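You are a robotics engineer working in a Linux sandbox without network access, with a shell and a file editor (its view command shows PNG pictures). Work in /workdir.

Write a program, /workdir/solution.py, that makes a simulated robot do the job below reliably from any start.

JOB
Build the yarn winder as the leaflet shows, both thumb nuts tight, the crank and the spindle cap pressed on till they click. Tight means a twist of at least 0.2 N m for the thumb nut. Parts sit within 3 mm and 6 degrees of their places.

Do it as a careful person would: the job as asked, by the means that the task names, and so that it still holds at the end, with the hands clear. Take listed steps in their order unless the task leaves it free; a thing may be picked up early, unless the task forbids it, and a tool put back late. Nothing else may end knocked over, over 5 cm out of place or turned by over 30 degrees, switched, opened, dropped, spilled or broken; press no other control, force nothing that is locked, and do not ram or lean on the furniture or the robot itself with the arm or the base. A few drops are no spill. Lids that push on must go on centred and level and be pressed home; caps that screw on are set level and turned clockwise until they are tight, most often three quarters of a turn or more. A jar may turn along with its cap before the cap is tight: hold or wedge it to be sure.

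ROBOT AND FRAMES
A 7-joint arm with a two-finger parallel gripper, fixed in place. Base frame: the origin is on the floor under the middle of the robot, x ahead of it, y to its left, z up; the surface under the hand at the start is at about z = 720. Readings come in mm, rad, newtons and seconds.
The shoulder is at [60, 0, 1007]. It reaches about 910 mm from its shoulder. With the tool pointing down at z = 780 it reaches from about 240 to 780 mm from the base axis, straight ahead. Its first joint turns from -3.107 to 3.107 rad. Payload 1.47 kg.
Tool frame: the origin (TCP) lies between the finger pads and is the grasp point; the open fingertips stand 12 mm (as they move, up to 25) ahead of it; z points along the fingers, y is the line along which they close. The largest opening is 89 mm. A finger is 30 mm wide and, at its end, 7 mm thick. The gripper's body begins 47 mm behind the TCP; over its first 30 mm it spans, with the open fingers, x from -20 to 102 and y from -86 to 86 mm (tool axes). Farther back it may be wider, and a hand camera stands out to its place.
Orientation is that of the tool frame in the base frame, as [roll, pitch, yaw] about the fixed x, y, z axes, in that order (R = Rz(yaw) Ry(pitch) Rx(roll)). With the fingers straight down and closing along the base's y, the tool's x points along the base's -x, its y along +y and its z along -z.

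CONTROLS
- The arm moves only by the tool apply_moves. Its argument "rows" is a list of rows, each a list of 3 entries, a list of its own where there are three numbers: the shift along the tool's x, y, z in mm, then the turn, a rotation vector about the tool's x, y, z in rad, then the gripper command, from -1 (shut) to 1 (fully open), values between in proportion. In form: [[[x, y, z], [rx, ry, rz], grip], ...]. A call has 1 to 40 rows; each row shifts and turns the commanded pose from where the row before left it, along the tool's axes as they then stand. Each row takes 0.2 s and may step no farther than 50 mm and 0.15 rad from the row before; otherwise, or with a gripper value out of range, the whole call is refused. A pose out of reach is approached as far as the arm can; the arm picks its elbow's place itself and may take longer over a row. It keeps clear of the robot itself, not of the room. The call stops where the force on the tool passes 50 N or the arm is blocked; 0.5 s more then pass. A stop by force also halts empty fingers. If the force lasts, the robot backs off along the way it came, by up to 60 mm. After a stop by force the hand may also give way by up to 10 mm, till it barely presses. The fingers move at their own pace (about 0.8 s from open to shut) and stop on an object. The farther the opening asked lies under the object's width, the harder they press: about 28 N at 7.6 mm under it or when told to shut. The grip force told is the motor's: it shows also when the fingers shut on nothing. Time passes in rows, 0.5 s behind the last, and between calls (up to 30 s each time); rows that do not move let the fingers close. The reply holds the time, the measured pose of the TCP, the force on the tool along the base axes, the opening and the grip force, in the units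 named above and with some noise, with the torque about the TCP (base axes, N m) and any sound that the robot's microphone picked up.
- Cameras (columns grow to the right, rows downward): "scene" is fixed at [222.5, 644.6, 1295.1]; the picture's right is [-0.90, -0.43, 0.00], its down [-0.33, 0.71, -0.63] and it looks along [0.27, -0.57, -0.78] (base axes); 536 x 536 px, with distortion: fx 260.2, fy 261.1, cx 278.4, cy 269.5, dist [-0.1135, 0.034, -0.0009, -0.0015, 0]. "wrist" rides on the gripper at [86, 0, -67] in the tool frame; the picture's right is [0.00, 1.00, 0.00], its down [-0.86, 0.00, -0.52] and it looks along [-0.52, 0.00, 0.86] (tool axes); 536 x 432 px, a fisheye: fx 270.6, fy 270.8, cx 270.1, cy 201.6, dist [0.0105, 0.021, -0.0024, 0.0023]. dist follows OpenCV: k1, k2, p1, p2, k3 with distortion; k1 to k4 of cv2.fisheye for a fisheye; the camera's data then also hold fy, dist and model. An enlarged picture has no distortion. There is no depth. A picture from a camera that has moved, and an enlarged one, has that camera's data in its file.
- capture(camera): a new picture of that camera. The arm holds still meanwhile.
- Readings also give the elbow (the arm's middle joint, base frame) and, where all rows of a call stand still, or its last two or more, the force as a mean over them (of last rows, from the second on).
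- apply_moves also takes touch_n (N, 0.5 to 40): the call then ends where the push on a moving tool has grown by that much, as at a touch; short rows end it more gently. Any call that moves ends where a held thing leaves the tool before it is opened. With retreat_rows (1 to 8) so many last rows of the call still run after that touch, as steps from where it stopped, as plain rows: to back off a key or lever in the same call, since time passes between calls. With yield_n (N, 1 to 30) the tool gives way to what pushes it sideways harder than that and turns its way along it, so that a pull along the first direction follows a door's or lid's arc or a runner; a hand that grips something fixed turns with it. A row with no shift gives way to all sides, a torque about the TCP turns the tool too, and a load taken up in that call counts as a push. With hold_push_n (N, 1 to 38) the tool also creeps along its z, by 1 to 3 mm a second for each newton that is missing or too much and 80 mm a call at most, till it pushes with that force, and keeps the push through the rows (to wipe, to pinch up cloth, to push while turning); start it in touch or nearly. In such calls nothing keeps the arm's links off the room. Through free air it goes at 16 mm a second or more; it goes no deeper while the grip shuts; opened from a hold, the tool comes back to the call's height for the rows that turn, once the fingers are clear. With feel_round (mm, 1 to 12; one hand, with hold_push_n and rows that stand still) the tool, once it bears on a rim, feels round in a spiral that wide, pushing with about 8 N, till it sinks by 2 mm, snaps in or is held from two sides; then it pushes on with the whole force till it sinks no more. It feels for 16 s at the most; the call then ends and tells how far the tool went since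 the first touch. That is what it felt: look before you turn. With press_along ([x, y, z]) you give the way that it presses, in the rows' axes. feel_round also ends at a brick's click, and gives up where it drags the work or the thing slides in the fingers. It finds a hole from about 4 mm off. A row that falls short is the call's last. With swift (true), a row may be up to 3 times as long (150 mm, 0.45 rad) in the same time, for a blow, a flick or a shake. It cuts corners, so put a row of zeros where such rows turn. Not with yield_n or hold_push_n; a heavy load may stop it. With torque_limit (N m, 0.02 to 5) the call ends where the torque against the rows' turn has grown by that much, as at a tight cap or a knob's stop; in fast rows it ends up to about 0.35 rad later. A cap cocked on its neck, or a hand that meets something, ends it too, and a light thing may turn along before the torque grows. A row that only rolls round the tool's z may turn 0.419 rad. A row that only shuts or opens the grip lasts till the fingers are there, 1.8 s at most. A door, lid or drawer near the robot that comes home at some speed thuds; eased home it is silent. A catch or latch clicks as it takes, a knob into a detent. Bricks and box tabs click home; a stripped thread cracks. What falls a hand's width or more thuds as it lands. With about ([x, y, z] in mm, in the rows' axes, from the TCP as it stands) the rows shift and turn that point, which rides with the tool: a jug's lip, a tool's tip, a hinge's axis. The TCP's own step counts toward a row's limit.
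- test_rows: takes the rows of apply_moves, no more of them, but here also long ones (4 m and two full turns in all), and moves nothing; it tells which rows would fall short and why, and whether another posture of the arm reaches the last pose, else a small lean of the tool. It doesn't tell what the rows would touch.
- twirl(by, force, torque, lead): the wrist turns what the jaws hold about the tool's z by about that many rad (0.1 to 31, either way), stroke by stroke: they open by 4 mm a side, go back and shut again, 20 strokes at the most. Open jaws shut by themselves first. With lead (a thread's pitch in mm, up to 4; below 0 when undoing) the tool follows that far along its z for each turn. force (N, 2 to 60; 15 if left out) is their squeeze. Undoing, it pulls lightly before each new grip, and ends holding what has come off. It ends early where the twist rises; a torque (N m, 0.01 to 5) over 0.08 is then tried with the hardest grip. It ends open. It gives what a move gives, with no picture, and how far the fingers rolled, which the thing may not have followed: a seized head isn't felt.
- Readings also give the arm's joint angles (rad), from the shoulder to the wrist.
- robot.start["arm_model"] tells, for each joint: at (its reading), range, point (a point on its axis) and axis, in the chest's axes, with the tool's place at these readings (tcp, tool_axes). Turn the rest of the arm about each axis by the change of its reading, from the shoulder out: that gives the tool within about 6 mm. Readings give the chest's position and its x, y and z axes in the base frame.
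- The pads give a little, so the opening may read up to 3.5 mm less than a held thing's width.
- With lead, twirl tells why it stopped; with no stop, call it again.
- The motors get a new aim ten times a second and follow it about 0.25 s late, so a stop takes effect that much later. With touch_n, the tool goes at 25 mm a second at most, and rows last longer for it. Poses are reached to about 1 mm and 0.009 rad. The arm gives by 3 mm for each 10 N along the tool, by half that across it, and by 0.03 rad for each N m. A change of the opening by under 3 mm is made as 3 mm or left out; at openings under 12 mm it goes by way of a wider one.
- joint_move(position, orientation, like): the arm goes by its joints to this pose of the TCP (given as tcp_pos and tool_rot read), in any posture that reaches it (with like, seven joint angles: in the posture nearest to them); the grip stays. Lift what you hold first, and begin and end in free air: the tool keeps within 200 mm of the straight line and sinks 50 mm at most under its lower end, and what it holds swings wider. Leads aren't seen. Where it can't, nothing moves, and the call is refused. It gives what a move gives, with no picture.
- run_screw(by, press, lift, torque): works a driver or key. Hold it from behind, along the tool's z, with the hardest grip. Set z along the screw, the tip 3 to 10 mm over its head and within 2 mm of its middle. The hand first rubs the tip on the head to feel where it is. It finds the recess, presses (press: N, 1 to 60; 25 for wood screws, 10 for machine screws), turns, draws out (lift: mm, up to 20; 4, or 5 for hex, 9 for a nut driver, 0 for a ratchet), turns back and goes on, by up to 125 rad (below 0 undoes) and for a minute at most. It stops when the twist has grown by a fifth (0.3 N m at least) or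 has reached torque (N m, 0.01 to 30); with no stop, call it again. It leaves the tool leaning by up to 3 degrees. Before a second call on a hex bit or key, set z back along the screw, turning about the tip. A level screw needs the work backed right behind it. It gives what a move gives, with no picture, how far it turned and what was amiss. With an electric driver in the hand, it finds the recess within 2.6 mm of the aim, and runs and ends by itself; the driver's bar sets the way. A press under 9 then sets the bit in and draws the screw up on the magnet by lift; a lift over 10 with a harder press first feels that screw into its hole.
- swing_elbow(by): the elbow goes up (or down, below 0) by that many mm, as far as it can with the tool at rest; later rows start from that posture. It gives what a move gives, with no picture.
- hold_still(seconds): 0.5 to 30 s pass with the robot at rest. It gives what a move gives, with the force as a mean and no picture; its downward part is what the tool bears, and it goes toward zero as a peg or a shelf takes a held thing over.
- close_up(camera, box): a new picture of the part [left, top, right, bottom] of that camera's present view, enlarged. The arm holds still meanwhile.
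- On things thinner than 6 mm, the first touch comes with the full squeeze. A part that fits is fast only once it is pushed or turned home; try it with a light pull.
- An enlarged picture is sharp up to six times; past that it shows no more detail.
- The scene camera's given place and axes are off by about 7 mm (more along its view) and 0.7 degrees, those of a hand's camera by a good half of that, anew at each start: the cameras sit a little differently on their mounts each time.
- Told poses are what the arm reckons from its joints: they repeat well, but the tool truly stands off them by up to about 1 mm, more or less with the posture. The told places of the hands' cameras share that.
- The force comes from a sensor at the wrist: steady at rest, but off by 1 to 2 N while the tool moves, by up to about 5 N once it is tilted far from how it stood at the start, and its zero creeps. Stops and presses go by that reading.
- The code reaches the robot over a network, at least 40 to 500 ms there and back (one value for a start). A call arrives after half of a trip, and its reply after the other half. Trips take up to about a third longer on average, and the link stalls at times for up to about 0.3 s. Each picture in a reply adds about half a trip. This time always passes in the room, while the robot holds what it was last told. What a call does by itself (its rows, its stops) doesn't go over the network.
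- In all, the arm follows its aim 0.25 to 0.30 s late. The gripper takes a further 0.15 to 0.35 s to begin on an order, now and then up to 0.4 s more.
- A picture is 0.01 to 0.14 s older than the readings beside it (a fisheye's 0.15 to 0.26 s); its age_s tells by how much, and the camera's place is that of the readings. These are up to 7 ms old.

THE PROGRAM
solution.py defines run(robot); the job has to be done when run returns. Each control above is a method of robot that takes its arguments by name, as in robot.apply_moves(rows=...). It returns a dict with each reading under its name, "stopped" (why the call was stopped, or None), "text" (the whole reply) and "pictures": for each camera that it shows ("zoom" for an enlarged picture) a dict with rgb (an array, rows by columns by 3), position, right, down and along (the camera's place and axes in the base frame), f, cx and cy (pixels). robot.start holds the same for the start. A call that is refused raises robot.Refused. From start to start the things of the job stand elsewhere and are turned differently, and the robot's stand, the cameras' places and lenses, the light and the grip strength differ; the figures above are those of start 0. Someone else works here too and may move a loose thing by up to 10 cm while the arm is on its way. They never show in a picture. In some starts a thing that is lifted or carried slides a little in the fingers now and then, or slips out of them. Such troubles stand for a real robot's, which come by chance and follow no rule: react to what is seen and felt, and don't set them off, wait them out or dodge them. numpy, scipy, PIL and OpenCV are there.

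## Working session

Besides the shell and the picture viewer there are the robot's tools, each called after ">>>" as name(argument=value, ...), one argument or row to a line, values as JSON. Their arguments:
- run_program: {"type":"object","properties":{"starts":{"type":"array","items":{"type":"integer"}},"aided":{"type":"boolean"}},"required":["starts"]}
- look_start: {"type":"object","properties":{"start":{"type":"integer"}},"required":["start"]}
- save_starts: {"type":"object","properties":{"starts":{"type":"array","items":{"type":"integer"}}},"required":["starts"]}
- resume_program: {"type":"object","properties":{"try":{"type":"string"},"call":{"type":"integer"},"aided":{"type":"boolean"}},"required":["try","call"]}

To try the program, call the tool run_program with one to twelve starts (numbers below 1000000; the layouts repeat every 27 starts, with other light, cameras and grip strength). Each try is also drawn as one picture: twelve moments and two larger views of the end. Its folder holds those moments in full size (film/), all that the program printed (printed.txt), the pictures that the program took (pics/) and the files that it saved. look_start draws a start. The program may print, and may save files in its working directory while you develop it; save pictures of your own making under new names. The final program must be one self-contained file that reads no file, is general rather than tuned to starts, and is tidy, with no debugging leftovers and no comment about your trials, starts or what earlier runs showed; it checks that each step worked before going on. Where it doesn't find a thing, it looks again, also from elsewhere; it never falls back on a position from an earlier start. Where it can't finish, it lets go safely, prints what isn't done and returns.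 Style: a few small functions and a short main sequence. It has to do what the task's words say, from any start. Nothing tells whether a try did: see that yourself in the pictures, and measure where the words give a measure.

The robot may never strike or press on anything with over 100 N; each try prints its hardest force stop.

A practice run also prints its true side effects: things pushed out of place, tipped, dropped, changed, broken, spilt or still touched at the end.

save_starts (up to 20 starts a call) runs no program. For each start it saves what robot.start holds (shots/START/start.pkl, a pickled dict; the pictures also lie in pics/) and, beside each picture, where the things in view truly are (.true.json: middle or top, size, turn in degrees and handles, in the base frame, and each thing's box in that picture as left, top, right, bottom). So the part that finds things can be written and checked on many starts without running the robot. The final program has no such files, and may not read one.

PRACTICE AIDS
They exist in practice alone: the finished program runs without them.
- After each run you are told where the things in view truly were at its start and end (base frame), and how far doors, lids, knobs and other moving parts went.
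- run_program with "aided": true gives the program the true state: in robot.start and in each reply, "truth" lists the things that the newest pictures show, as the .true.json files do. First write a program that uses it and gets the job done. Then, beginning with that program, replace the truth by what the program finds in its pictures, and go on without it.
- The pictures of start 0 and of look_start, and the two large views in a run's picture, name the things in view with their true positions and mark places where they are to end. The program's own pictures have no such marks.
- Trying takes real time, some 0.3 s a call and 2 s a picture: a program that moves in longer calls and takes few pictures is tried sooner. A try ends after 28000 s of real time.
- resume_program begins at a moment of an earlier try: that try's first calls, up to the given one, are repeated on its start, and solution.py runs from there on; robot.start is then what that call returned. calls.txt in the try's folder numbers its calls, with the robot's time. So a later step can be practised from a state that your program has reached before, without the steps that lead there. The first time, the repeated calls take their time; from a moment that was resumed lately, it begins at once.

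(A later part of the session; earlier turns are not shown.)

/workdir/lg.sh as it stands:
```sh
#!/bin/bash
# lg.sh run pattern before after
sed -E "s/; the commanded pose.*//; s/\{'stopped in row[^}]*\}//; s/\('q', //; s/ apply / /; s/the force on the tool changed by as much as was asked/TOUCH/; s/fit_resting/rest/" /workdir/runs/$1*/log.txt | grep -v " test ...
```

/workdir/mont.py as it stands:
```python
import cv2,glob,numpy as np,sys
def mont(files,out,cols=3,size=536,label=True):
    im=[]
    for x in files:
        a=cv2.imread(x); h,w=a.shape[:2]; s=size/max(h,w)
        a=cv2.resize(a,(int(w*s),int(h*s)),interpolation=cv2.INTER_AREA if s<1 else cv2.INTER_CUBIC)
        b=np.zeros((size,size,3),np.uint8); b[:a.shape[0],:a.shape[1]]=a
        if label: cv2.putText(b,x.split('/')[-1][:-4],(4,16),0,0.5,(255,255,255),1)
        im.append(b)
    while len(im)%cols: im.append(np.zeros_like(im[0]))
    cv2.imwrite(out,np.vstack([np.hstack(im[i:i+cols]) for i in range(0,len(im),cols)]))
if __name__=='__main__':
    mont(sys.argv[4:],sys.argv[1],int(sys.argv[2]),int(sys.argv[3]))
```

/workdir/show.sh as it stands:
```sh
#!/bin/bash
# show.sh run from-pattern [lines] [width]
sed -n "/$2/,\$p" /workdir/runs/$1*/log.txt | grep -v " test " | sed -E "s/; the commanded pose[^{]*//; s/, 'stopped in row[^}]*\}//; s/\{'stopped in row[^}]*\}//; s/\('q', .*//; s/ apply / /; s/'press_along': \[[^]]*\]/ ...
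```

>>> run_program(
  starts=[10,11,12,13,14,15,16,17],
)

```text
start 10: the program ran to its end; ended at 1268 s after 720 calls; force stops 0; side effects: none; picture: runs/024_start10/film.png
truly, at the start (base frame, mm): red gear middle [334.0, 450.0, 747.0], turned 46.0 degrees; blue gear middle [197.0, 453.0, 735.0], turned -122.0 degrees; spindle gear middle [685.0, 206.0, 796.0], turned -177.0 degrees; gear bridge middle [410.0, 245.0, 734.0], turned -58.0 degrees; cone platter middle [802.0, 233.0, 729.0], turned 155.0 degrees; winding cone middle [715.0, 366.0, 761.0], turned 113.0 degrees; tall yarn guide middle [684.0, 99.0, 794.0], turned 31.0 degrees; short yarn guide middle [633.0, 68.0, 772.0], turned 31.0 degrees; thumb nut middle [431.0, 358.0, 727.0], turned -147.0 degrees; thumb nut middle [661.0, 440.0, 727.0], turned 5.0 degrees; winder crank middle [531.0, 282.0, 730.0], turned -42.0 degrees; spindle cap middle [557.0, 211.0, 729.0], turned 54.0 degrees; guide block middle [659.0, 84.0, 732.0], turned -59.0 degrees; bridge rest middle [410.0, 245.0, 725.0], turned -58.0 degrees
truly, at the end (base frame, mm): red gear middle [512.0, 428.0, 773.0], turned 59.0 degrees; blue gear middle [560.0, 381.0, 760.0], turned -158.0 degrees; spindle gear middle [590.0, 351.0, 821.0], turned -136.0 degrees; gear bridge middle [548.0, 393.0, 762.0], turned -45.0 degrees; cone platter middle [590.0, 351.0, 797.0], turned 156.0 degrees; winding cone middle [806.0, 308.0, 738.0], turned 159.0 degrees; tall yarn guide middle [684.0, 99.0, 794.0], turned 31.0 degrees; short yarn guide middle [633.0, 68.0, 772.0], turned 31.0 degrees; thumb nut middle [626.0, 315.0, 773.0], turned -115.0 degrees; thumb nut middle [470.0, 470.0, 773.0], turned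 -4.0 degrees; winder crank middle [496.0, 412.0, 808.0], turned -45.0 degrees; spindle cap middle [557.0, 211.0, 729.0], turned 54.0 degrees; leaflet middle [810.0, 526.0, 853.0], turned -52.0 degrees; guide block middle [659.0, 84.0, 732.0], turned -59.0 degrees
red gear: it has moved
gear bridge: it slipped from the fingers
winding cone: it slipped from the fingers
winding cone: there is no way to grasp it
winding cone: there is no way to grasp it
winding cone: there is no way to grasp it
winding cone: there is no way to grasp it
Stopped: the winding cone could not be fitted. Not done: winding cone, spindle cap, tall yarn guide, short yarn guide.

start 11: the program ran to its end; ended at 1512 s after 777 calls; force stops 0; side effects: none; picture: runs/024_start11/film.png
truly, at the start (base frame, mm): red gear middle [208.0, 467.0, 747.0], turned 35.0 degrees; blue gear middle [289.0, 543.0, 735.0], turned -9.0 degrees; spindle gear middle [580.0, -20.0, 796.0], turned 38.0 degrees; gear bridge middle [330.0, 266.0, 734.0], turned -49.0 degrees; cone platter middle [603.0, 192.0, 729.0], turned -125.0 degrees; winding cone middle [661.0, 357.0, 761.0], turned -160.0 degrees; tall yarn guide middle [529.0, 124.0, 794.0], turned 64.0 degrees; short yarn guide middle [503.0, 70.0, 772.0], turned 64.0 degrees; thumb nut middle [368.0, 325.0, 727.0], turned -115.0 degrees; thumb nut middle [269.0, 241.0, 727.0], turned 100.0 degrees; winder crank middle [662.0, 107.0, 730.0], turned 15.0 degrees; spindle cap middle [468.0, 225.0, 729.0], turned -139.0 degrees; bridge rest middle [330.0, 266.0, 725.0], turned -49.0 degrees; green braiding bobbin middle [132.0, 582.0, 738.0], turned -45.0 degrees; blue braiding bobbin middle [70.0, 537.0, 738.0], turned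 -45.0 degrees; red braiding bobbin middle [177.0, 644.0, 738.0], turned -45.0 degrees
truly, at the end (base frame, mm): red gear middle [442.0, 428.0, 772.0], turned 83.0 degrees; blue gear middle [489.0, 381.0, 760.0], turned -45.0 degrees; spindle gear middle [519.0, 351.0, 821.0], turned -45.0 degrees; gear bridge middle [477.0, 393.0, 762.0], turned -45.0 degrees; cone platter middle [519.0, 351.0, 797.0], turned -65.0 degrees; winding cone middle [519.0, 351.0, 847.0], turned -163.0 degrees; tall yarn guide middle [610.0, 302.0, 792.0], turned 135.0 degrees; short yarn guide middle [568.0, 260.0, 770.0], turned 135.0 degrees; thumb nut middle [555.0, 315.0, 773.0], turned -93.0 degrees; thumb nut middle [399.0, 470.0, 773.0], turned 92.0 degrees; winder crank middle [425.0, 412.0, 808.0], turned -45.0 degrees; spindle cap middle [519.0, 351.0, 898.0], turned -139.0 degrees; guide block middle [516.0, 97.0, 732.0], turned -26.0 degrees; bridge rest middle [331.0, 266.0, 725.0], turned -49.0 degrees
right thumb nut: it is not on its post
The yarn winder is built.

start 12: the program ran to its end; ended at 1418 s after 786 calls; force stops 0; side effects: none; picture: runs/024_start12/film.png
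truly, at the start (base frame, mm): red gear middle [287.0, 521.0, 747.0], turned 129.0 degrees; blue gear middle [342.0, 669.0, 735.0], turned -20.0 degrees; spindle gear middle [755.0, 321.0, 796.0], turned -179.0 degrees; gear bridge middle [364.0, 294.0, 734.0], turned -45.0 degrees; cone platter middle [675.0, 114.0, 729.0], turned 140.0 degrees; winding cone middle [851.0, 343.0, 761.0], turned -163.0 degrees; tall yarn guide middle [625.0, 204.0, 794.0], turned 37.0 degrees; short yarn guide middle [578.0, 168.0, 772.0], turned 37.0 degrees; thumb nut middle [608.0, 495.0, 727.0], turned -15.0 degrees; thumb nut middle [508.0, 232.0, 727.0], turned 64.0 degrees; winder crank middle [411.0, 344.0, 730.0], turned 110.0 degrees; spindle cap middle [229.0, 360.0, 729.0], turned 106.0 degrees; blue braiding bobbin middle [106.0, 573.0, 738.0], turned -45.0 degrees; green braiding bobbin middle [167.0, 617.0, 738.0], turned -45.0 degrees; bridge rest middle [364.0, 294.0, 725.0], turned -45.0 degrees; red braiding bobbin middle [53.0, 626.0, 738.0], turned -45.0 degrees
truly, at the end (base frame, mm): red gear middle [477.0, 463.0, 772.0], turned 109.0 degrees; blue gear middle [524.0, 416.0, 760.0], turned -45.0 degrees; spindle gear middle [554.0, 386.0, 821.0], turned -165.0 degrees; gear bridge middle [513.0, 428.0, 762.0], turned -45.0 degrees; cone platter middle [554.0, 386.0, 797.0], turned -20.0 degrees; winding cone middle [554.0, 387.0, 847.0], turned -88.0 degrees; tall yarn guide middle [646.0, 338.0, 792.0], turned 135.0 degrees; short yarn guide middle [603.0, 295.0, 770.0], turned 135.0 degrees; thumb nut middle [435.0, 506.0, 773.0], turned 18.0 degrees; thumb nut middle [590.0, 350.0, 773.0], turned 118.0 degrees; winder crank middle [461.0, 447.0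, 808.0], turned -46.0 degrees; spindle cap middle [554.0, 386.0, 898.0], turned 90.0 degrees; guide block middle [601.0, 186.0, 732.0], turned -53.0 degrees; bridge rest middle [364.0, 293.0, 725.0], turned -45.0 degrees; leaflet middle [684.0, 628.0, 853.0], turned -40.0 degrees
The yarn winder is built.

start 13: the program ran to its end; ended at 1363 s after 754 calls; force stops 0; side effects: none; picture: runs/024_start13/film.png
truly, at the start (base frame, mm): red gear middle [365.0, 326.0, 747.0], turned 44.0 degrees; blue gear middle [494.0, 429.0, 735.0], turned 87.0 degrees; spindle gear middle [854.0, 140.0, 796.0], turned -129.0 degrees; gear bridge middle [446.0, 110.0, 734.0], turned -49.0 degrees; cone platter middle [632.0, 53.0, 729.0], turned -51.0 degrees; winding cone middle [801.0, 224.0, 761.0], turned -176.0 degrees; tall yarn guide middle [670.0, -46.0, 794.0], turned 45.0 degrees; short yarn guide middle [627.0, -89.0, 772.0], turned 45.0 degrees; thumb nut middle [618.0, 447.0, 727.0], turned 45.0 degrees; thumb nut middle [641.0, 367.0, 727.0], turned 110.0 degrees; winder crank middle [479.0, 255.0, 730.0], turned 110.0 degrees; spindle cap middle [805.0, 63.0, 729.0], turned 4.0 degrees; blue braiding bobbin middle [177.0, 431.0, 738.0], turned -45.0 degrees; green braiding bobbin middle [238.0, 476.0, 738.0], turned -45.0 degrees; red braiding bobbin middle [124.0, 484.0, 738.0], turned -45.0 degrees; yellow braiding bobbin middle [185.0, 529.0, 738.0], turned -45.0 degrees
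truly, at the end (base frame, mm): red gear middle [548.0, 322.0, 772.0], turned 45.0 degrees; blue gear middle [595.0, 275.0, 760.0], turned 22.0 degrees; spindle gear middle [625.0, 245.0, 821.0], turned -75.0 degrees; gear bridge middle [583.0, 287.0, 762.0], turned -45.0 degrees; cone platter middle [625.0, 245.0, 797.0], turned 98.0 degrees; winding cone middle [625.0, 244.0, 847.0], turned -162.0 degrees; tall yarn guide middle [716.0, 196.0, 792.0], turned 135.0 degrees; short yarn guide middle [674.0, 154.0, 770.0], turned 135.0 degrees; thumb nut middle [661.0, 209.0, 773.0], turned 72.0 degrees; thumb nut middle [505.0, 364.0, 773.0], turned 122.0 degrees; winder crank middle [531.0, 306.0, 808.0], turned -46.0 degrees; spindle cap middle [625.0, 245.0, 898.0], turned 39.0 degrees; guide block middle [646.0, -67.0, 732.0], turned -45.0 degrees; bridge rest middle [446.0, 110.0, 725.0], turned -49.0 degrees; leaflet middle [800.0, 460.0, 853.0], turned -44.0 degrees
The yarn winder is built.

start 14: the program ran to its end; ended at 936 s after 458 calls; force stops 0; side effects: none; picture: runs/024_start14/film.png
truly, at the start (base frame, mm): red gear middle [287.0, 367.0, 747.0], turned -55.0 degrees; blue gear middle [376.0, 524.0, 735.0], turned 37.0 degrees; spindle gear middle [796.0, 119.0, 796.0], turned 66.0 degrees; gear bridge middle [434.0, 217.0, 734.0], turned -43.0 degrees; cone platter middle [582.0, 95.0, 729.0], turned 39.0 degrees; winding cone middle [883.0, 202.0, 761.0], turned -112.0 degrees; tall yarn guide middle [716.0, -30.0, 794.0], turned 64.0 degrees; short yarn guide middle [690.0, -84.0, 772.0], turned 64.0 degrees; thumb nut middle [656.0, 352.0, 727.0], turned -71.0 degrees; thumb nut middle [437.0, 450.0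, 727.0], turned -91.0 degrees; winder crank middle [493.0, 258.0, 730.0], turned -72.0 degrees; spindle cap middle [612.0, -44.0, 729.0], turned -113.0 degrees; bridge rest middle [434.0, 217.0, 725.0], turned -43.0 degrees
truly, at the end (base frame, mm): red gear middle [548.0, 322.0, 772.0], turned -32.0 degrees; blue gear middle [595.0, 275.0, 760.0], turned 44.0 degrees; spindle gear middle [625.0, 245.0, 821.0], turned 76.0 degrees; gear bridge middle [583.0, 287.0, 762.0], turned -45.0 degrees; cone platter middle [582.0, 95.0, 729.0], turned 39.0 degrees; winding cone middle [883.0, 202.0, 761.0], turned -112.0 degrees; tall yarn guide middle [716.0, -30.0, 794.0], turned 64.0 degrees; short yarn guide middle [690.0, -84.0, 772.0], turned 64.0 degrees; thumb nut middle [674.0, 327.0, 733.0], turned -27.0 degrees; thumb nut middle [506.0, 364.0, 773.0], turned 173.0 degrees; winder crank middle [493.0, 258.0, 730.0], turned -72.0 degrees; spindle cap middle [612.0, -44.0, 729.0], turned -113.0 degrees; leaflet middle [727.0, 530.0, 853.0], turned -55.0 degrees; bridge rest middle [434.0, 217.0, 725.0], turned -43.0 degrees
left thumb nut: there is no way to grasp it
left thumb nut: it has moved
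right thumb nut: it slipped from the fingers
right thumb nut: there is no way to grasp it
right thumb nut: there is no way to grasp it
right thumb nut: there is no way to grasp it
right thumb nut: there is no way to grasp it
Stopped: the right thumb nut could not be fitted. Not done: right thumb nut, winder crank, cone platter, winding cone, spindle cap, tall yarn guide, short yarn guide.

start 15: the program ran to its end; ended at 1398 s after 726 calls; force stops 0; side effects: none; picture: runs/024_start15/film.png
truly, at the start (base frame, mm): red gear middle [314.0, 315.0, 747.0], turned 38.0 degrees; blue gear middle [547.0, 470.0, 735.0], turned 54.0 degrees; spindle gear middle [611.0, -12.0, 796.0], turned -118.0 degrees; gear bridge middle [505.0, 207.0, 734.0], turned -47.0 degrees; cone platter middle [809.0, 208.0, 729.0], turned 77.0 degrees; winding cone middle [650.0, 376.0, 761.0], turned 37.0 degrees; tall yarn guide middle [725.0, 78.0, 794.0], turned 36.0 degrees; short yarn guide middle [677.0, 42.0, 772.0], turned 36.0 degrees; thumb nut middle [516.0, 89.0, 727.0], turned 161.0 degrees; thumb nut middle [240.0, 430.0, 727.0], turned 122.0 degrees; winder crank middle [664.0, 220.0, 730.0], turned -145.0 degrees; spindle cap middle [713.0, 346.0, 729.0], turned -6.0 degrees; blue braiding bobbin middle [106.0, 502.0, 738.0], turned -45.0 degrees; green braiding bobbin middle [167.0, 547.0, 738.0], turned -45.0 degrees; red braiding bobbin middle [53.0, 555.0, 738.0], turned -45.0 degrees; red braiding bobbin middle [212.0, 608.0, 738.0], turned -45.0 degrees
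truly, at the end (base frame, mm): red gear middle [477.0, 392.0, 772.0], turned 32.0 degrees; blue gear middle [524.0, 345.0, 760.0], turned 0.0 degrees; spindle gear middle [554.0, 315.0, 821.0], turned -75.0 degrees; gear bridge middle [513.0, 357.0, 762.0], turned -45.0 degrees; cone platter middle [554.0, 315.0, 797.0], turned 77.0 degrees; winding cone middle [555.0, 315.0, 847.0], turned 37.0 degrees; tall yarn guide middle [646.0, 267.0, 792.0], turned -44.0 degrees; short yarn guide middle [603.0, 224.0, 770.0], turned -44.0 degrees; thumb nut middle [590.0, 280.0, 773.0], turned -131.0 degrees; thumb nut middle [435.0, 435.0, 773.0], turned 99.0 degrees; winder crank middle [461.0, 376.0, 808.0], turned -45.0 degrees; spindle cap middle [554.0, 315.0, 898.0], turned 24.0 degrees; guide block middle [700.0, 60.0, 732.0], turned -54.0 degrees; bridge rest middle [505.0, 207.0, 725.0], turned -47.0 degrees
left thumb nut: it has moved
The yarn winder is built.

start 16: the program ran to its end; ended at 1575 s after 762 calls; force stops 0; side effects: none; picture: runs/024_start16/film.png
truly, at the start (base frame, mm): red gear middle [217.0, 394.0, 747.0], turned 73.0 degrees; blue gear middle [313.0, 490.0, 735.0], turned -49.0 degrees; spindle gear middle [709.0, 106.0, 796.0], turned 170.0 degrees; gear bridge middle [467.0, 221.0, 734.0], turned -53.0 degrees; cone platter middle [753.0, 223.0, 729.0], turned -110.0 degrees; winding cone middle [659.0, 178.0, 761.0], turned -55.0 degrees; tall yarn guide middle [655.0, 13.0, 794.0], turned 11.0 degrees; short yarn guide middle [596.0, 2.0, 772.0], turned 11.0 degrees; thumb nut middle [554.0, 440.0, 727.0], turned -61.0 degrees; thumb nut middle [460.0, 581.0, 727.0], turned -26.0 degrees;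 winder crank middle [339.0, 350.0, 730.0], turned 111.0 degrees; spindle cap middle [340.0, 210.0, 729.0], turned -46.0 degrees; bridge rest middle [467.0, 221.0, 725.0], turned -53.0 degrees; green braiding bobbin middle [167.0, 547.0, 738.0], turned -45.0 degrees; red braiding bobbin middle [212.0, 608.0, 738.0], turned -45.0 degrees; blue braiding bobbin middle [106.0, 502.0, 738.0], turned -45.0 degrees
truly, at the end (base frame, mm): red gear middle [477.0, 393.0, 772.0], turned 45.0 degrees; blue gear middle [524.0, 346.0, 760.0], turned -67.0 degrees; spindle gear middle [554.0, 315.0, 821.0], turned -165.0 degrees; gear bridge middle [513.0, 358.0, 762.0], turned -45.0 degrees; cone platter middle [555.0, 315.0, 797.0], turned -95.0 degrees; winding cone middle [554.0, 316.0, 847.0], turned -41.0 degrees; tall yarn guide middle [646.0, 267.0, 792.0], turned -45.0 degrees; short yarn guide middle [603.0, 225.0, 770.0], turned 135.0 degrees; thumb nut middle [590.0, 280.0, 773.0], turned -25.0 degrees; thumb nut middle [435.0, 435.0, 773.0], turned -82.0 degrees; winder crank middle [461.0, 377.0, 808.0], turned -45.0 degrees; spindle cap middle [554.0, 315.0, 898.0], turned -46.0 degrees; guide block middle [625.0, 8.0, 732.0], turned -79.0 degrees; bridge rest middle [468.0, 221.0, 725.0], turned -53.0 degrees; leaflet middle [704.0, 550.0, 853.0], turned -42.0 degrees
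The yarn winder is built.

start 17: the program ran to its end; ended at 328 s after 221 calls; force stops 0; side effects: none; picture: runs/024_start17/film.png
truly, at the start (base frame, mm): red gear middle [185.0, 543.0, 747.0], turned 139.0 degrees; blue gear middle [237.0, 627.0, 735.0], turned 125.0 degrees; spindle gear middle [698.0, 335.0, 796.0], turned 1.0 degrees; gear bridge middle [334.0, 328.0, 734.0], turned -51.0 degrees; cone platter middle [539.0, 247.0, 729.0], turned 48.0 degrees; winding cone middle [817.0, 354.0, 761.0], turned 19.0 degrees; tall yarn guide middle [586.0, 141.0, 794.0], turned 67.0 degrees; short yarn guide middle [563.0, 86.0, 772.0], turned 67.0 degrees; thumb nut middle [419.0, 383.0, 727.0], turned -22.0 degrees; thumb nut middle [491.0, 186.0, 727.0], turned -40.0 degrees; winder crank middle [538.0, 538.0, 730.0], turned 88.0 degrees; spindle cap middle [744.0, 235.0, 729.0], turned -19.0 degrees; bridge rest middle [334.0, 328.0, 725.0], turned -51.0 degrees; blue braiding bobbin middle [70.0, 608.0, 738.0], turned -45.0 degrees; green braiding bobbin middle [132.0, 653.0, 738.0], turned -45.0 degrees; red braiding bobbin middle [176.0, 714.0, 738.0], turned -45.0 degrees
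truly, at the end (base frame, mm): red gear middle [442.0, 499.0, 772.0], turned 161.0 degrees; blue gear middle [489.0, 452.0, 760.0], turned 113.0 degrees; spindle gear middle [519.0, 422.0, 821.0], turned 14.0 degrees; gear bridge middle [478.0, 464.0, 762.0], turned -45.0 degrees; cone platter middle [539.0, 247.0, 729.0], turned 48.0 degrees; winding cone middle [817.0, 354.0, 761.0], turned 19.0 degrees; tall yarn guide middle [586.0, 141.0, 794.0], turned 67.0 degrees; short yarn guide middle [563.0, 86.0, 772.0], turned 67.0 degrees; thumb nut middle [417.0, 385.0, 727.0], turned -4.0 degrees; thumb nut middle [453.0, 368.0, 727.0], turned 28.0 degrees; winder crank middle [538.0, 538.0, 730.0], turned 88.0 degrees; spindle cap middle [744.0, 235.0, 729.0], turned -19.0 degrees; bridge rest middle [335.0, 329.0, 725.0], turned -51.0 degrees; guide block middle [575.0, 113.0, 732.0], turned -23.0 degrees; leaflet middle [626.0, 704.0, 853.0], turned -36.0 degrees
left thumb nut: it slipped from the fingers
left thumb nut: there is no way to grasp it
left thumb nut: there is no way to grasp it
left thumb nut: there is no way to grasp it
left thumb nut: there is no way to grasp it
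Stopped: the left thumb nut could not be fitted. Not done: left thumb nut, right thumb nut, winder crank, cone platter, winding cone, spindle cap, tall yarn guide, short yarn guide.
```

```bash
cd /workdir && python3 brief.py 024; for s in 10 14 17; do grep -E "^AT|^IDENT|^PLAN" runs/024_start$s/log.txt | tail -9 | head -5 | cut -c1-170; done; python3 mont.py tmp/a.png 3 520 $(for s in 10 14 17; do ls runs/024_start$s/fit*.jpg | tail -1; done) $(for s in 10 14 17; do ls runs/024_start$s/film/* | tail -1; done)
```

```text
024_start10 |red c2 |red c2 g0 =-0.2 |blue c4 g0 =-0.2 |spindle c2 g1 =0.0 |bridge c8 SLIP |bridge c8 g0 =0.3 |left c7 l10/10 g7 =5.4 P.30 =0.1 |right c6 g7 =6.2 P.03 P.28 =-0.1 |crank:- |crank:- |crank c32 l8/8 g1 |crank:- |crank c23 l52/-40 g-0 |crank c4 g11 g11 g11 FR SNAP =-0.5 |platter c14 l40/40 g100 g-1 =-1.3 |cone c4 l10/10 SLIP UT ID.58 |cone:- |cone:- |cone:- |cone:- |cone:- |cone:- |cone:- |cone:- |cone:- |cone:- |cone:- |cone:-
024_start11 |red c3 g-1 =-0.2 |blue c4 g-0 =0.2 |spindle c4 g0 =-0.4 |bridge c8 g0 =0.3 |left c4 g5 =6.0 P.36 =-0.0 UT ID.84 |right c6 g8 g7 =6.4 =0.3 P.32 =0.3 |crank:- |crank:- |crank c24 l-4/-4 g-1 |crank:- |crank c22 l52/-40 g-0 |crank c4 g11 g10 g10 FR SNAP =0.1 |platter c15 l40/40 s3 g-3 =-0.8 |cone c3 g83 g83 g82 FR =-0.1 |cap c4 g8 g8 g0 SNAP =0.1 |tall c2 g-2 =0.0 |short c2 g15 g-0 =-0.1
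024_start12 |red c2 g0 =-0.4 |blue c5 l10/10 g0 =-0.1 |spindle c4 l20/20 g0 =-0.6 |bridge c8 g0 =0.1 |left c7 l10/10 g6 =5.8 P.29 =-0.2 |right c6 g6 =5.7 P.31 =0.1 |crank:- |crank:- |crank c24 l4/4 g-0 |crank:- |crank c23 l62/-30 g0 |crank c4 g11 g11 g11 FR SNAP =-0.6 |platter c21 l30/30 g-1 =-1.4 |cone c12 l40/40 g0 =-0.7 |cap c4 g8 g0 SNAP =0.3 |tall c3 g-1 =-0.3 |short c3 s3 g12 g12 g14 FR =-0.7
024_start13 |red c2 g-0 =-0.0 |blue c5 g-0 =-0.7 |spindle c6 l30/30 g-1 =-0.5 |bridge c8 g0 =-0.2 |left c5 g6 =6.2 P.30 =-0.8 |right c12 l20/20 g6 =5.5 P.25 P.33 =-0.9 |crank:- |crank:- |crank c24 l4/4 g0 |crank:- |crank c22 l62/-30 g-1 |crank c4 g11 g0 SNAP =0.1 |platter c15 l40/40 g-1 =-1.6 |cone c4 l20/20 g-0 =-0.4 |cap c7 l10/10 s4 g7 g6 g8 FR g-0 SNAP =0.7 |tall c2 g-1 =-0.1 |short c2 g1 =-0.3
024_start14 |red c3 g0 =0.2 |blue c4 g0 =0.1 |spindle c4 l10/10 g1 =-0.6 |bridge c8 g17 g1 =0.0 |left c4 s3 g7 |left:- |left:- |left:- UT ID.44 |left c12 l-16/10 UT ID.78 |left c11 l-8/40 g7 =6.0 P.36 =-0.4 |right c7 THUD SLIP |right:- |right:- |right:- UT ID.70 |right:- |right:- |right:- |right:- |right:- |right:- |right:- |right:- |right:-
024_start15 |red c3 g1 =-0.6 |blue c4 g0 =-0.0 |spindle c2 g-1 =-0.0 |bridge c7 g1 =-0.1 |left c4 |left c4 g6 =5.8 P.35 =-0.6 |right c6 g6 =5.8 P.31 =-0.6 |crank:- |crank:- |crank c27 l4/4 s4 g0 |crank:- |crank c22 l62/-30 g0 |crank c4 g12 g11 g11 FR SNAP =0.1 |platter c14 l40/40 g-2 =-1.4 |cone c2 g0 =-0.7 |cap c7 l10/10 g1 SNAP =0.4 |tall c3 g-1 =-0.4 |short c3 g14 g15 g16 FR =-0.6
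024_start16 |red c2 g1 =-0.1 |blue c4 g0 =-0.0 |spindle c2 g2 =-0.0 |bridge c8 g0 =-0.1 |left c4 g6 =6.2 P.26 P.36 =-0.4 |right c7 g7 =6.0 P.33 =-0.3 |crank:- |crank:- |crank c24 l4/4 g1 |crank:- |crank c22 l62/-30 g-0 |crank c4 g2 =2.2 SNAP PH =0.1 |platter c19 l40/40 g-1 =-0.8 |cone c2 g1 =-0.3 |cap c4 g1 SNAP =0.5 |tall c3 g-0 =-0.3 |short c3 g-0 =-0.3
024_start17 |red c3 g23 g-1 =0.2 |blue c4 g-0 =-0.1 |spindle c3 l10/10 g1 =-1.1 |bridge c7 g0 =0.5 |left c4 THUD SLIP |left:- |left:- |left:- |left:- |left:- |left:- |left:- |left:- |left:- |left:- |left:- |left:-
PLAN winding cone None
AT winding cone inf [251.61  82.52  23.4 ] tilt 97
PLAN winding cone None
PLAN winding cone None
PLAN winding cone None
PLAN right thumb nut None
AT right thumb nut inf [37.15 86.24 12.98] tilt 90
PLAN right thumb nut None
PLAN right thumb nut None
PLAN right thumb nut None
PLAN left thumb nut None
AT left thumb nut inf [ 50.59 -84.26   0.51] tilt 0
PLAN left thumb nut None
PLAN left thumb nut None
PLAN left thumb nut None
```

View /workdir/tmp/a.png

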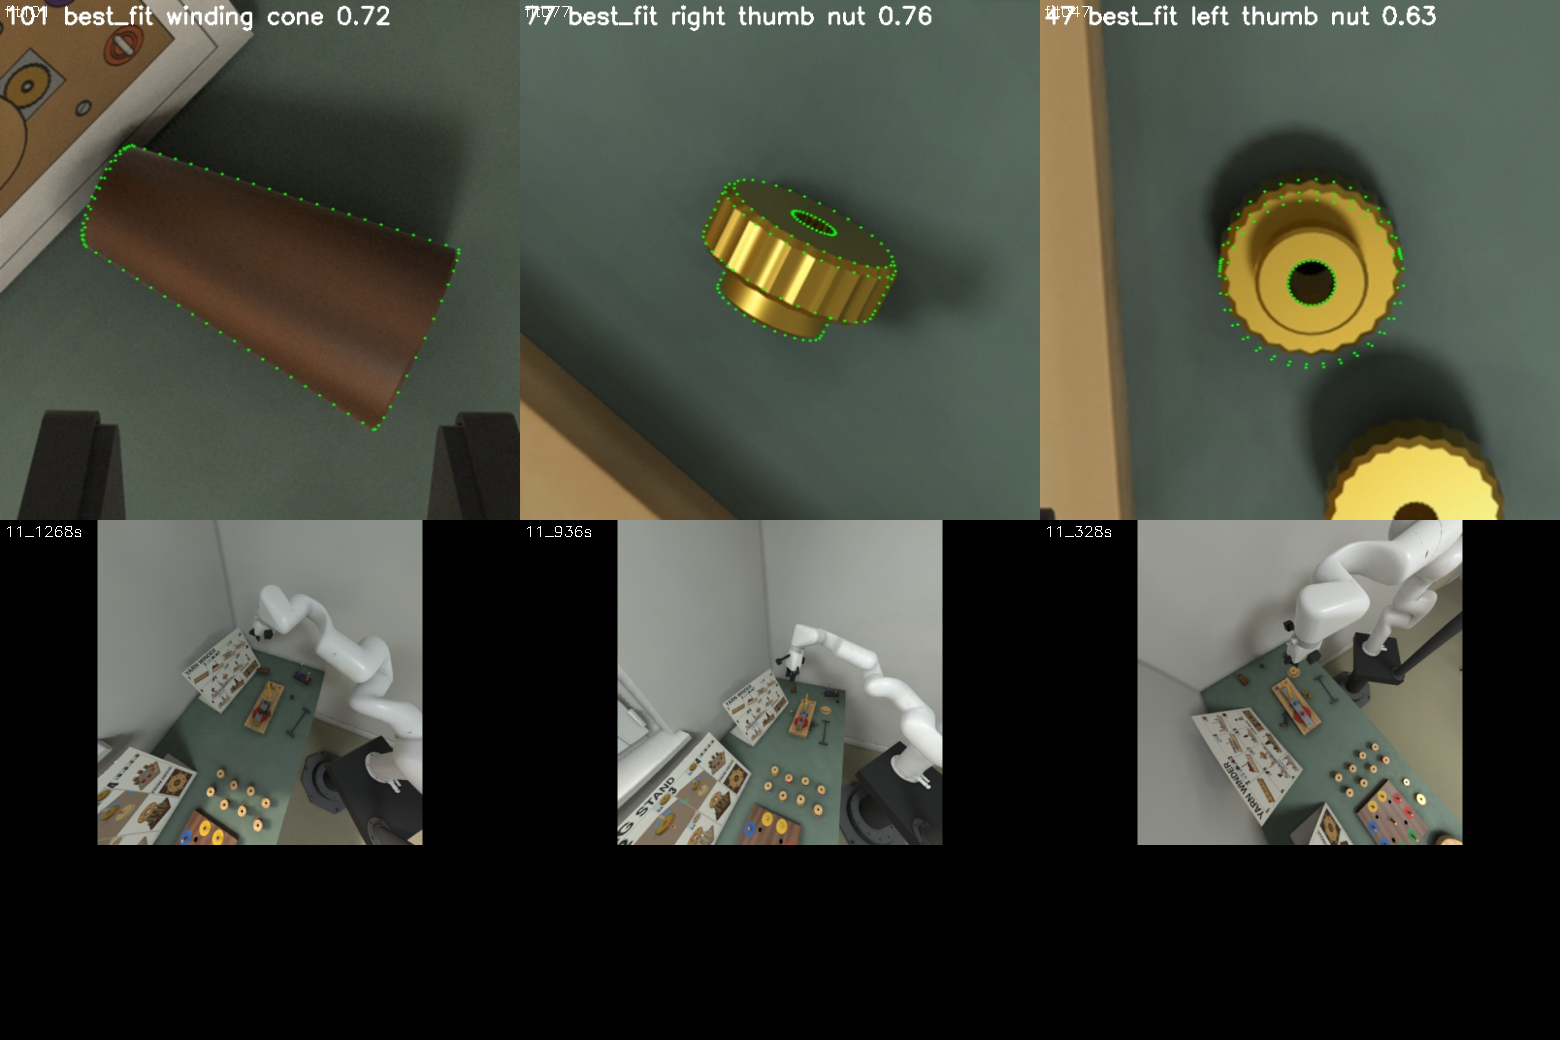

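```bash
cd /workdir && ./show.sh 024_start14 "PLAN left thumb" 75 150 | grep -v "approach<"; ./lg.sh 024_start11 "AT right thumb nut 6.4" 0 22 150 | grep -v "approach<" | head -20
```

```text
PLAN left thumb nut ('3.8', 26, '(435.8 450.8 746.3 h45.0 l-0.0)', '(504.7 365.1 792.4 h45.0 l0.0)')
  #179 take<put_on 1  t322 (442.6 457.9 898.0 h50.2 l14.0) F [-0.2, 0.5, 0.6] w 41.5   
  fit37 still_there left thumb nut [ 0.28 -0.02  1.43 -0.    0.    0.  ] sup 0.91 [436.13 450.79 720.  ]
  #184 hover<reach_down 1  t329 (435.6 451.1 779.0 h45.0 l-0.0) F [0.2, 0.7, 0.1] w 41.5   
  #185 reach_down<take 8 {'touch_n': 6} t331 (436.3 450.9 745.9 h45.0 l0.1) F [0.2, 0.0, 0.0] w 41.5   
  fit38 still_there left thumb nut [-0.2 -0.4  4.5 -0.  -0.  -0. ] sup 0.88 [435.93 450.39 720.01]
  #188 take<put_on 1  t336 (436.1 450.7 745.7 h45.0 l-0.0) F [0.3, 0.3, 0.0] w 24.9   
  fit39 measure_held left thumb nut [-0.34 -0.46  0.05 -0.05 -8.23  0.12] sup 0.49 [502.5  363.41 792.03]
HELD left thumb nut [ -2.55  -0.66   1.88  -0.08 -13.83   0.12]
  #195 hover<reach_down 1  t345 (507.0 366.3 822.0 h45.0 l0.7) F [0.2, 0.4, 0.0] w 24.9   
  #196 reach_down<put_on 2 {'touch_n': 6} t346 (506.9 365.9 814.0 h45.0 l0.6) F [0.2, 0.4, 0.2] w 24.9   
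  fit40 put_on base [-0.2   0.07 -0.01] sup 0.70 [582.27 287.4  720.06]
  #199 settle<slide_on 2  t350 (507.3 366.5 805.3 h45.0 l0.7) F [-0.1, 0.2, -0.1] w 24.9   
  #200 lower<slide_on 11 {'touch_n': 7} t352 (507.5 366.3 800.5 h45.0 l0.7) F [0.0, 0.4, 0.8] w 24.9 stopped in row 9: TOUCH 
GAP left thumb nut [ 0.72 -0.39  6.81]
  #201 let_go<put_on 1  t354 (507.5 366.3 800.5 h45.0 l0.7) F [0.1, 0.5, 0.4] w 40.0   
  fit41 best_fit left thumb nut [-1.1  -0.85 -2.98 -0.    0.   -0.  ] sup 0.12 [500.68 364.35 765.35]
  fit42 best_fit left thumb nut [-1.01 -0.79 -0.6  -9.01  0.99  0.  ] sup 0.17 [500.66 364.28 768.1 ]
  fit43 best_fit left thumb nut [ 0.11 -0.27 -0.12 -0.   -0.    0.  ] sup 0.41 [493.7  397.29 720.  ]
AT left thumb nut inf [-140.52   15.     -0.08] tilt 0
PLAN left thumb nut None
PLAN left thumb nut None
PLAN left thumb nut None
  #212 make_safe<fit_on 1  t372 (537.7 324.8 942.6 h-50.5 l-0.0) F [0.3, 0.2, 0.1] w 48.1   
  fit44 best_fit left thumb nut [-0.97  0.1   0.   -0.   -0.    0.  ] sup 0.03 [494.06 395.38 720.  ]
  fit45 best_fit left thumb nut [-0.66 -0.01  0.   -0.16 -0.31 -0.  ] sup 0.04 [494.31 395.26 720.  ]
  #219 untangle<look_everywhere 4  t384 (501.8 389.0 1099.9 h-47.6 l13.9) F [0.2, 0.8, 0.0] w 48.1   
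  #220 take_posture<untangle joint 0  t386 (410.4 192.8 1099.6 h29.0 l0.2) F [0.0, 0.3, 0.3] w 48.1   
  #221 overview<look_everywhere 4  t388 (507.0 249.0 1049.0 h28.9 l27.7) F [-0.6, 0.5, 0.6] w 48.1   
  #224 overview<look_everywhere 14  t394 (485.2 361.4 1027.0 h127.2 l18.0) F [0.2, 0.1, 0.8] w 48.1   
  #227 overview<look_everywhere 26  t402 (655.4 137.7 1028.2 h-74.0 l17.9) F [0.8, 0.5, -0.1] w 48.1   
  fit46 best_fit left thumb nut [ 0.    0.01 -1.72  0.   -0.   -1.51] sup 0.34 [508.02 362.85 778.96]
  fit47 best_fit left thumb nut [-0.47  0.7   1.98  0.    0.17 -6.7 ] sup 0.45 [508.3  370.13 764.73]
IDENT left thumb nut [513.47 380.34 778.97] (array([508.3 , 370.13, 764.73]), np.float64(0.8798319083027253)) 0.44833500211130933
AT left thumb nut inf [-110.99    6.12   44.65] tilt 28
PLAN left thumb nut ('12.1', 26, '(511.2 375.7 792.6 h3.3 l-16.0)', '(495.3 362.6 793.0 h15.0 l10.0)')
  #237 take<put_on 1  t424 (551.2 406.3 942.7 h39.5 l0.0) F [0.4, 0.2, 0.4] w 41.2   
  fit48 still_there left thumb nut [-3.01  0.04  2.13 -0.    0.   23.15] sup 0.50 [505.33 370.1  764.73]
  #242 hover<reach_down 1  t432 (507.9 375.9 834.3 h4.7 l-15.9) F [0.4, 0.0, 0.2] w 41.2   
  #243 reach_down<take 10 {'touch_n': 6} t434 (507.6 375.4 791.5 h4.7 l-15.9) F [0.6, 0.4, 0.1] w 41.2   
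  fit49 still_there left thumb nut [-3.36 -0.29  2.37 -0.   -0.   21.81] sup 0.30 [502.   369.75 764.73]
  #246 make_safe<fit_on 1  t438 (507.8 375.5 791.9 h4.7 l-15.9) F [0.8, 0.5, 0.0] w 49.3   
  fit50 best_fit left thumb nut [ 0.03  0.03  0.29  0.    0.   -1.52] sup 0.36 [509.94 371.52 769.48]
  fit51 best_fit left thumb nut [ -0.09  -0.09   0.19 -13.07  21.91   7.22] sup 0.40 [509.51 371.15 769.75]
  #257 untangle<look_everywhere 3  t455 (502.7 422.7 1099.0 h99.4 l0.1) F [0.5, 0.2, -0.5] w 49.3   
  #258 take_posture<untangle joint 0  t457 (410.4 192.5 1099.3 h28.5 l0.1) F [0.1, 0.5, -0.3] w 49.3   
  #259 overview<look_everywhere 4  t459 (506.7 249.0 1048.7 h29.0 l27.8) F [-0.1, 0.5, 1.0] w 49.3   
  #262 overview<look_everywhere 14  t465 (485.6 361.4 1028.2 h127.2 l18.0) F [0.2, 0.1, 0.6] w 49.3   
  #265 overview<look_everywhere 26  t473 (654.8 138.1 1027.8 h-73.9 l18.1) F [0.6, 0.5, -0.2] w 49.3   
  fit52 best_fit left thumb nut [ -0.01   0.08   8.09   0.    -0.   -31.76] sup 0.41 [507.79 370.31 764.75]
  fit53 best_fit left thumb nut [-0.   -0.02  0.02 -0.    0.    0.48] sup 0.78 [508.57 367.59 772.88]
AT right thumb nut 6.4 [110.13   0.36  52.43] tilt 0
SWEEP 20 (561.5 316.5 798.3 h9.6 l-15.0) (554.6 309.6 798.3 h-99.3 l-15.0)
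  #354 screw_down<fit_on 1  t696 (610.1 318.2 942.4 h2.6 l-0.3) F [0.1, -0.1, 0.3] T [-0.02, -0.03, 0.01] w 36.0   
  #356 hover<reach_down 1  t700 (559.5 311.7 834.2 h-47.6 l-15.2) F [0.1, -0.2, 0.3] T [-0.02, -0.01, 0.0] w 36.0   
  #357 reach_down<screw_down 9 {'touch_n': 6} t702 (559.8 311.1 798.7 h-47.6 l-15.2) F [-0.1, 0.0, 0.6] T [-0.06, -0.05, -0.01] w 36.0   
  #358 wind_back<screw_down 1  t703 (559.9 311.2 799.1 h-47.6 l-15.2) F [0.0, 0.0, 0.5] T [-0.06, -0.03, 0.0] w 36.0   
  #359 wind_back<screw_down 11  t706 (561.6 316.8 798.6 h9.3 l-14.9) F [0.0, 0.1, 0.6] T [-0.06, -0.04, 0.01] w 36.0   
  #360 wind_back<screw_down 1  t708 (561.8 316.4 798.5 h9.3 l-15.0) F [0.1, -1.7, 0.6] T [-0.09, -0.01, 0.01] w 25.5   
  #361 screw_down<fit_on 20 {'torque_limit': 0.17} t713 (554.0 307.9 798.3 h-99.4 l-14.8) F [-2.4, -3.6, 1.3] T [-0.08, 0.01, 0.06] w 25.5   
  #362 wind_back<screw_down 1  t715 (554.0 308.0 798.3 h-99.2 l-14.9) F [0.4, 0.0, 0.4] T [-0.06, 0.03, 0.02] w 35.7   
  #363 wind_back<screw_down 20  t720 (563.1 315.4 799.4 h9.5 l-15.0) F [-0.2, 0.1, 0.3] T [-0.07, -0.06, 0.02] w 35.7   
  #364 wind_back<screw_down 1  t721 (562.8 316.1 799.4 h9.5 l-15.0) F [-0.1, 0.1, 0.4] T [-0.03, -0.04, 0.02] w 26.1   
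  #365 screw_down<fit_on 20 {'torque_limit': 0.17} t726 (553.8 307.2 799.2 h-99.3 l-14.6) F [-4.1, -4.8, 2.9] T [-0.11, -0.07, 0.06] w 26.1   
  #366 wind_back<screw_down 1  t728 (553.7 307.2 799.2 h-99.3 l-14.6) F [0.2, -0.2, 0.2] T [-0.02, 0.0, 0.01] w 36.0   
  #367 wind_back<screw_down 20  t732 (562.8 315.2 798.9 h9.7 l-15.1) F [0.1, 0.2, 0.4] T [-0.07, -0.02, 0.01] w 36.0   
  #368 wind_back<screw_down 1  t734 (562.7 316.2 799.6 h9.6 l-15.0) F [0.2, 2.0, 0.4] T [0.0, -0.03, -0.02] w 25.5   
  #369 screw_down<fit_on 20 {'torque_limit': 0.17} t739 (553.8 307.0 799.1 h-99.3 l-14.6) F [-5.4, -4.3, 2.7] T [-0.11, 0.16, 0.07] w 25.2   
  #370 wind_back<screw_down 1  t741 (553.7 307.0 799.2 h-99.4 l-14.6) F [0.1, 0.2, 0.3] T [-0.08, -0.02, 0.01] w 36.5   
  #371 wind_back<screw_down 20  t746 (563.6 314.4 800.2 h9.5 l-15.0) F [-0.1, 0.0, 0.4] T [-0.05, -0.06, 0.0] w 36.5   
  #372 wind_back<screw_down 1  t748 (563.2 316.2 800.5 h9.5 l-15.0) F [1.0, 2.4, 0.2] T [-0.03, -0.01, -0.01] w 25.5   
```

```bash
cd /workdir && python3 mont.py tmp/a.png 4 380 runs/024_start14/fit0{39,40,41,43,47,49,51,53}.jpg; ./lg.sh 024_start11 "AT right thumb nut 6.4" 0 60 130 | grep -v "approach<" | sed -n '21,44p' | grep -v "wind_back<screw_down 1 "
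```

```text
  #373 screw_down<fit_on 20 {'torque_limit': 0.17} t753 (553.7 306.6 800.0 h-99.4 l-14.8) F [-4.3, -4.7, 3.2] T [-0.15, 0.13, 0.06
  #375 wind_back<screw_down 20  t760 (563.1 315.3 800.9 h9.6 l-14.9) F [0.1, -0.2, 0.5] T [-0.01, -0.03, -0.02] w 35.7   
  #377 screw_down<fit_on 20 {'torque_limit': 0.17} t766 (553.8 306.8 800.2 h-99.3 l-15.0) F [-6.5, -2.4, 4.5] T [-0.01, 0.17, 0.09
  #379 wind_back<screw_down 20  t772 (563.8 315.2 800.9 h9.6 l-15.1) F [-0.2, -0.4, 0.5] T [0.02, -0.07, -0.02] w 36.0   
  #381 screw_down<fit_on 20 {'torque_limit': 0.17} t779 (554.1 306.9 800.7 h-99.2 l-14.9) F [-7.6, -2.3, 5.7] T [-0.04, 0.01, 0.09
  #383 wind_back<screw_down 20  t786 (563.5 314.8 800.9 h9.5 l-15.0) F [0.2, -0.6, 0.5] T [0.04, -0.02, -0.04] w 36.5   
  #385 screw_down<fit_on 20 {'torque_limit': 0.17} t792 (553.7 306.7 800.5 h-99.5 l-15.0) F [-7.1, -1.5, 4.7] T [-0.02, 0.12, 0.08
  #387 wind_back<screw_down 20  t799 (563.6 313.5 801.3 h9.4 l-15.0) F [0.0, 0.0, 0.5] T [-0.05, -0.06, 0.0] w 36.0   
  #389 screw_down<fit_on 20 {'torque_limit': 0.17} t805 (553.7 306.4 801.1 h-99.1 l-14.9) F [-7.7, -2.9, 6.8] T [0.0, 0.15, 0.09] 
  #391 wind_back<screw_down 20  t812 (563.9 314.2 801.1 h9.5 l-14.9) F [0.0, 0.1, 0.6] T [-0.05, -0.05, 0.0] w 35.7   
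  #393 screw_down<fit_on 20 {'torque_limit': 0.17} t819 (553.8 306.4 800.8 h-99.2 l-14.9) F [-7.5, -1.8, 6.7] T [-0.06, 0.17, 0.1]
  #395 wind_back<screw_down 20  t826 (564.5 314.4 801.2 h9.4 l-14.9) F [0.2, -0.2, 0.4] T [-0.01, 0.0, -0.02] w 35.7   
```

View /workdir/tmp/a.png

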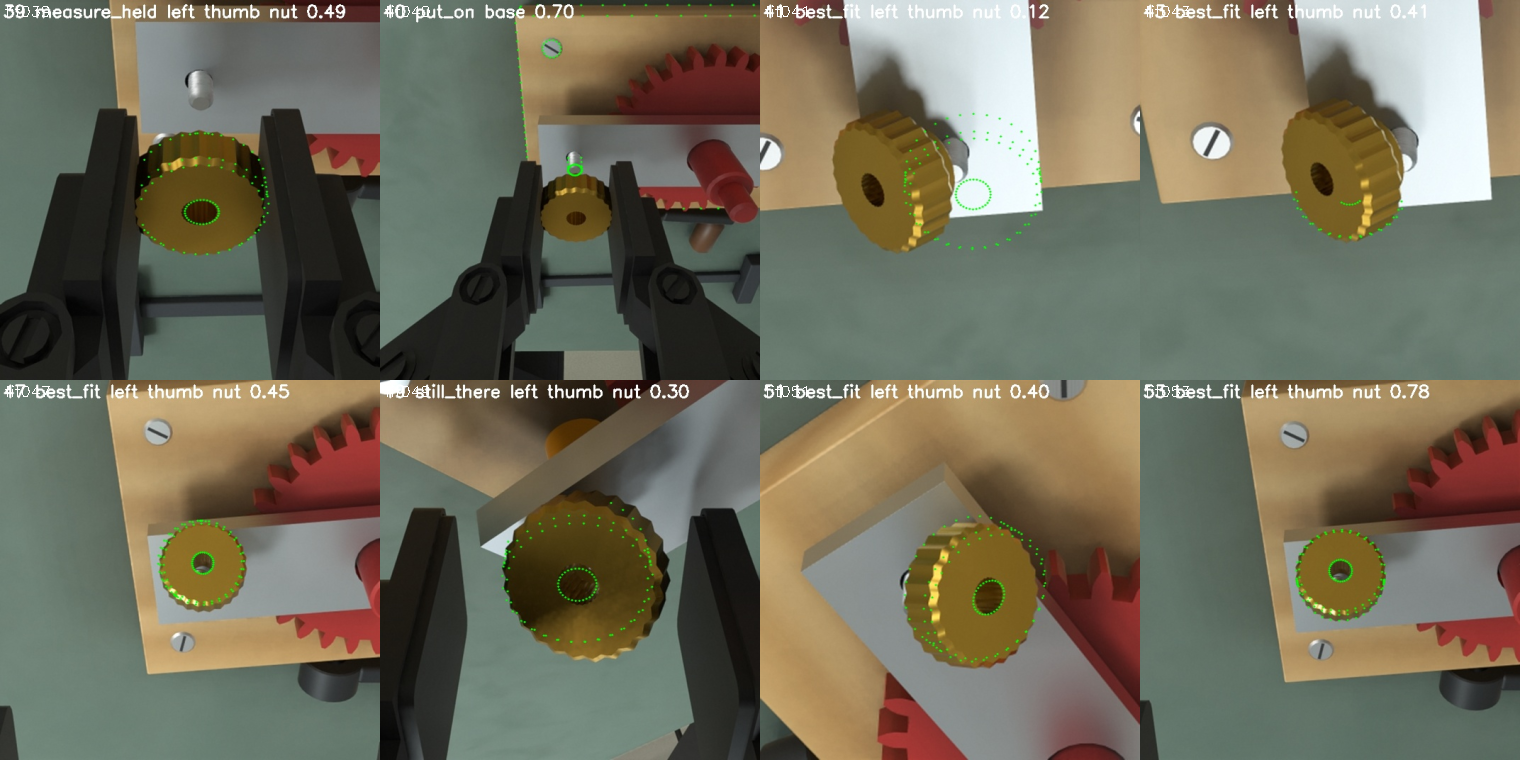

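```bash
cd /workdir && python3 - <<'E'
import glob,re,collections,numpy as np
D=collections.defaultdict(list)
for d in sorted(glob.glob('runs/02[234]_*')):
    prev=None; first=False
    for l in open(d+'/log.txt'):
        if l.startswith('PLAN') and 'None' not in l: first=True
        if l.startswith('HELD') and first:
            first=False
            n=l[5:l.index('[')].strip().replace('left ','').replace('right ',''); v=np.array(re.findall(r'-?\d+\.\d*',l),float); D[n].append((d[-2:].strip('t'),v))
for n,L in D.items():
    if 'crank' in n: L=L[2::3]
    A=np.array([v for _,v in L]); m=np.median(A,0)
    print(n,len(L),'med x%.1f z%.1f ry%.0f'%(m[0],m[2],m[4]),'mad %.1f %.1f %.0f'%tuple(np.median(abs(A-m),0)[[0,2,4]]), ' '.join('%s:(%.1f,%.1f,%.0f)'%(s,v[0],v[2],v[4]) for s,v in L if np.hypot(v[0]-m[0],v[2]-m[2])>1.6))
E
```

```text
red gear 16 med x0.0 z-0.0 ry2 mad 0.2 0.3 2 
blue gear 16 med x-0.0 z-0.2 ry6 mad 0.3 0.3 2 
spindle gear 16 med x0.5 z-0.3 ry-4 mad 0.3 0.3 3 9:(0.0,1.2,1)
gear bridge 16 med x-0.0 z-0.2 ry1 mad 0.2 0.2 1 
thumb nut 30 med x-0.1 z-0.2 ry-2 mad 0.6 0.3 4 11:(-1.5,1.0,5) 14:(-2.5,1.9,-14)
winder crank 13 med x-0.0 z0.4 ry-1 mad 0.4 0.6 10 2:(-1.7,1.2,-11) 5:(0.3,-1.3,13) 11:(-1.4,1.7,-7)
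cone platter 13 med x-0.4 z0.8 ry2 mad 0.6 0.5 9 6:(-2.0,2.7,-4) 7:(-2.4,2.8,-2) 11:(-1.0,3.1,-13)
winding cone 12 med x0.1 z0.1 ry-3 mad 0.4 0.1 1 
spindle cap 12 med x-1.1 z1.0 ry-5 mad 0.9 0.8 6 5:(0.2,-0.5,4) 6:(0.6,-0.4,-1) 7:(0.2,-0.6,-10) 13:(-3.1,2.5,-12)
tall yarn guide 12 med x-0.6 z0.8 ry2 mad 0.6 0.3 3 11:(-1.3,2.6,7)
short yarn guide 12 med x-0.9 z0.6 ry0 mad 0.7 0.8 4 2:(-0.9,2.7,-7) 7:(-0.2,3.8,-28) 9:(-1.8,3.1,5) 12:(-1.6,2.6,10) 16:(-1.0,-1.6,8)
```

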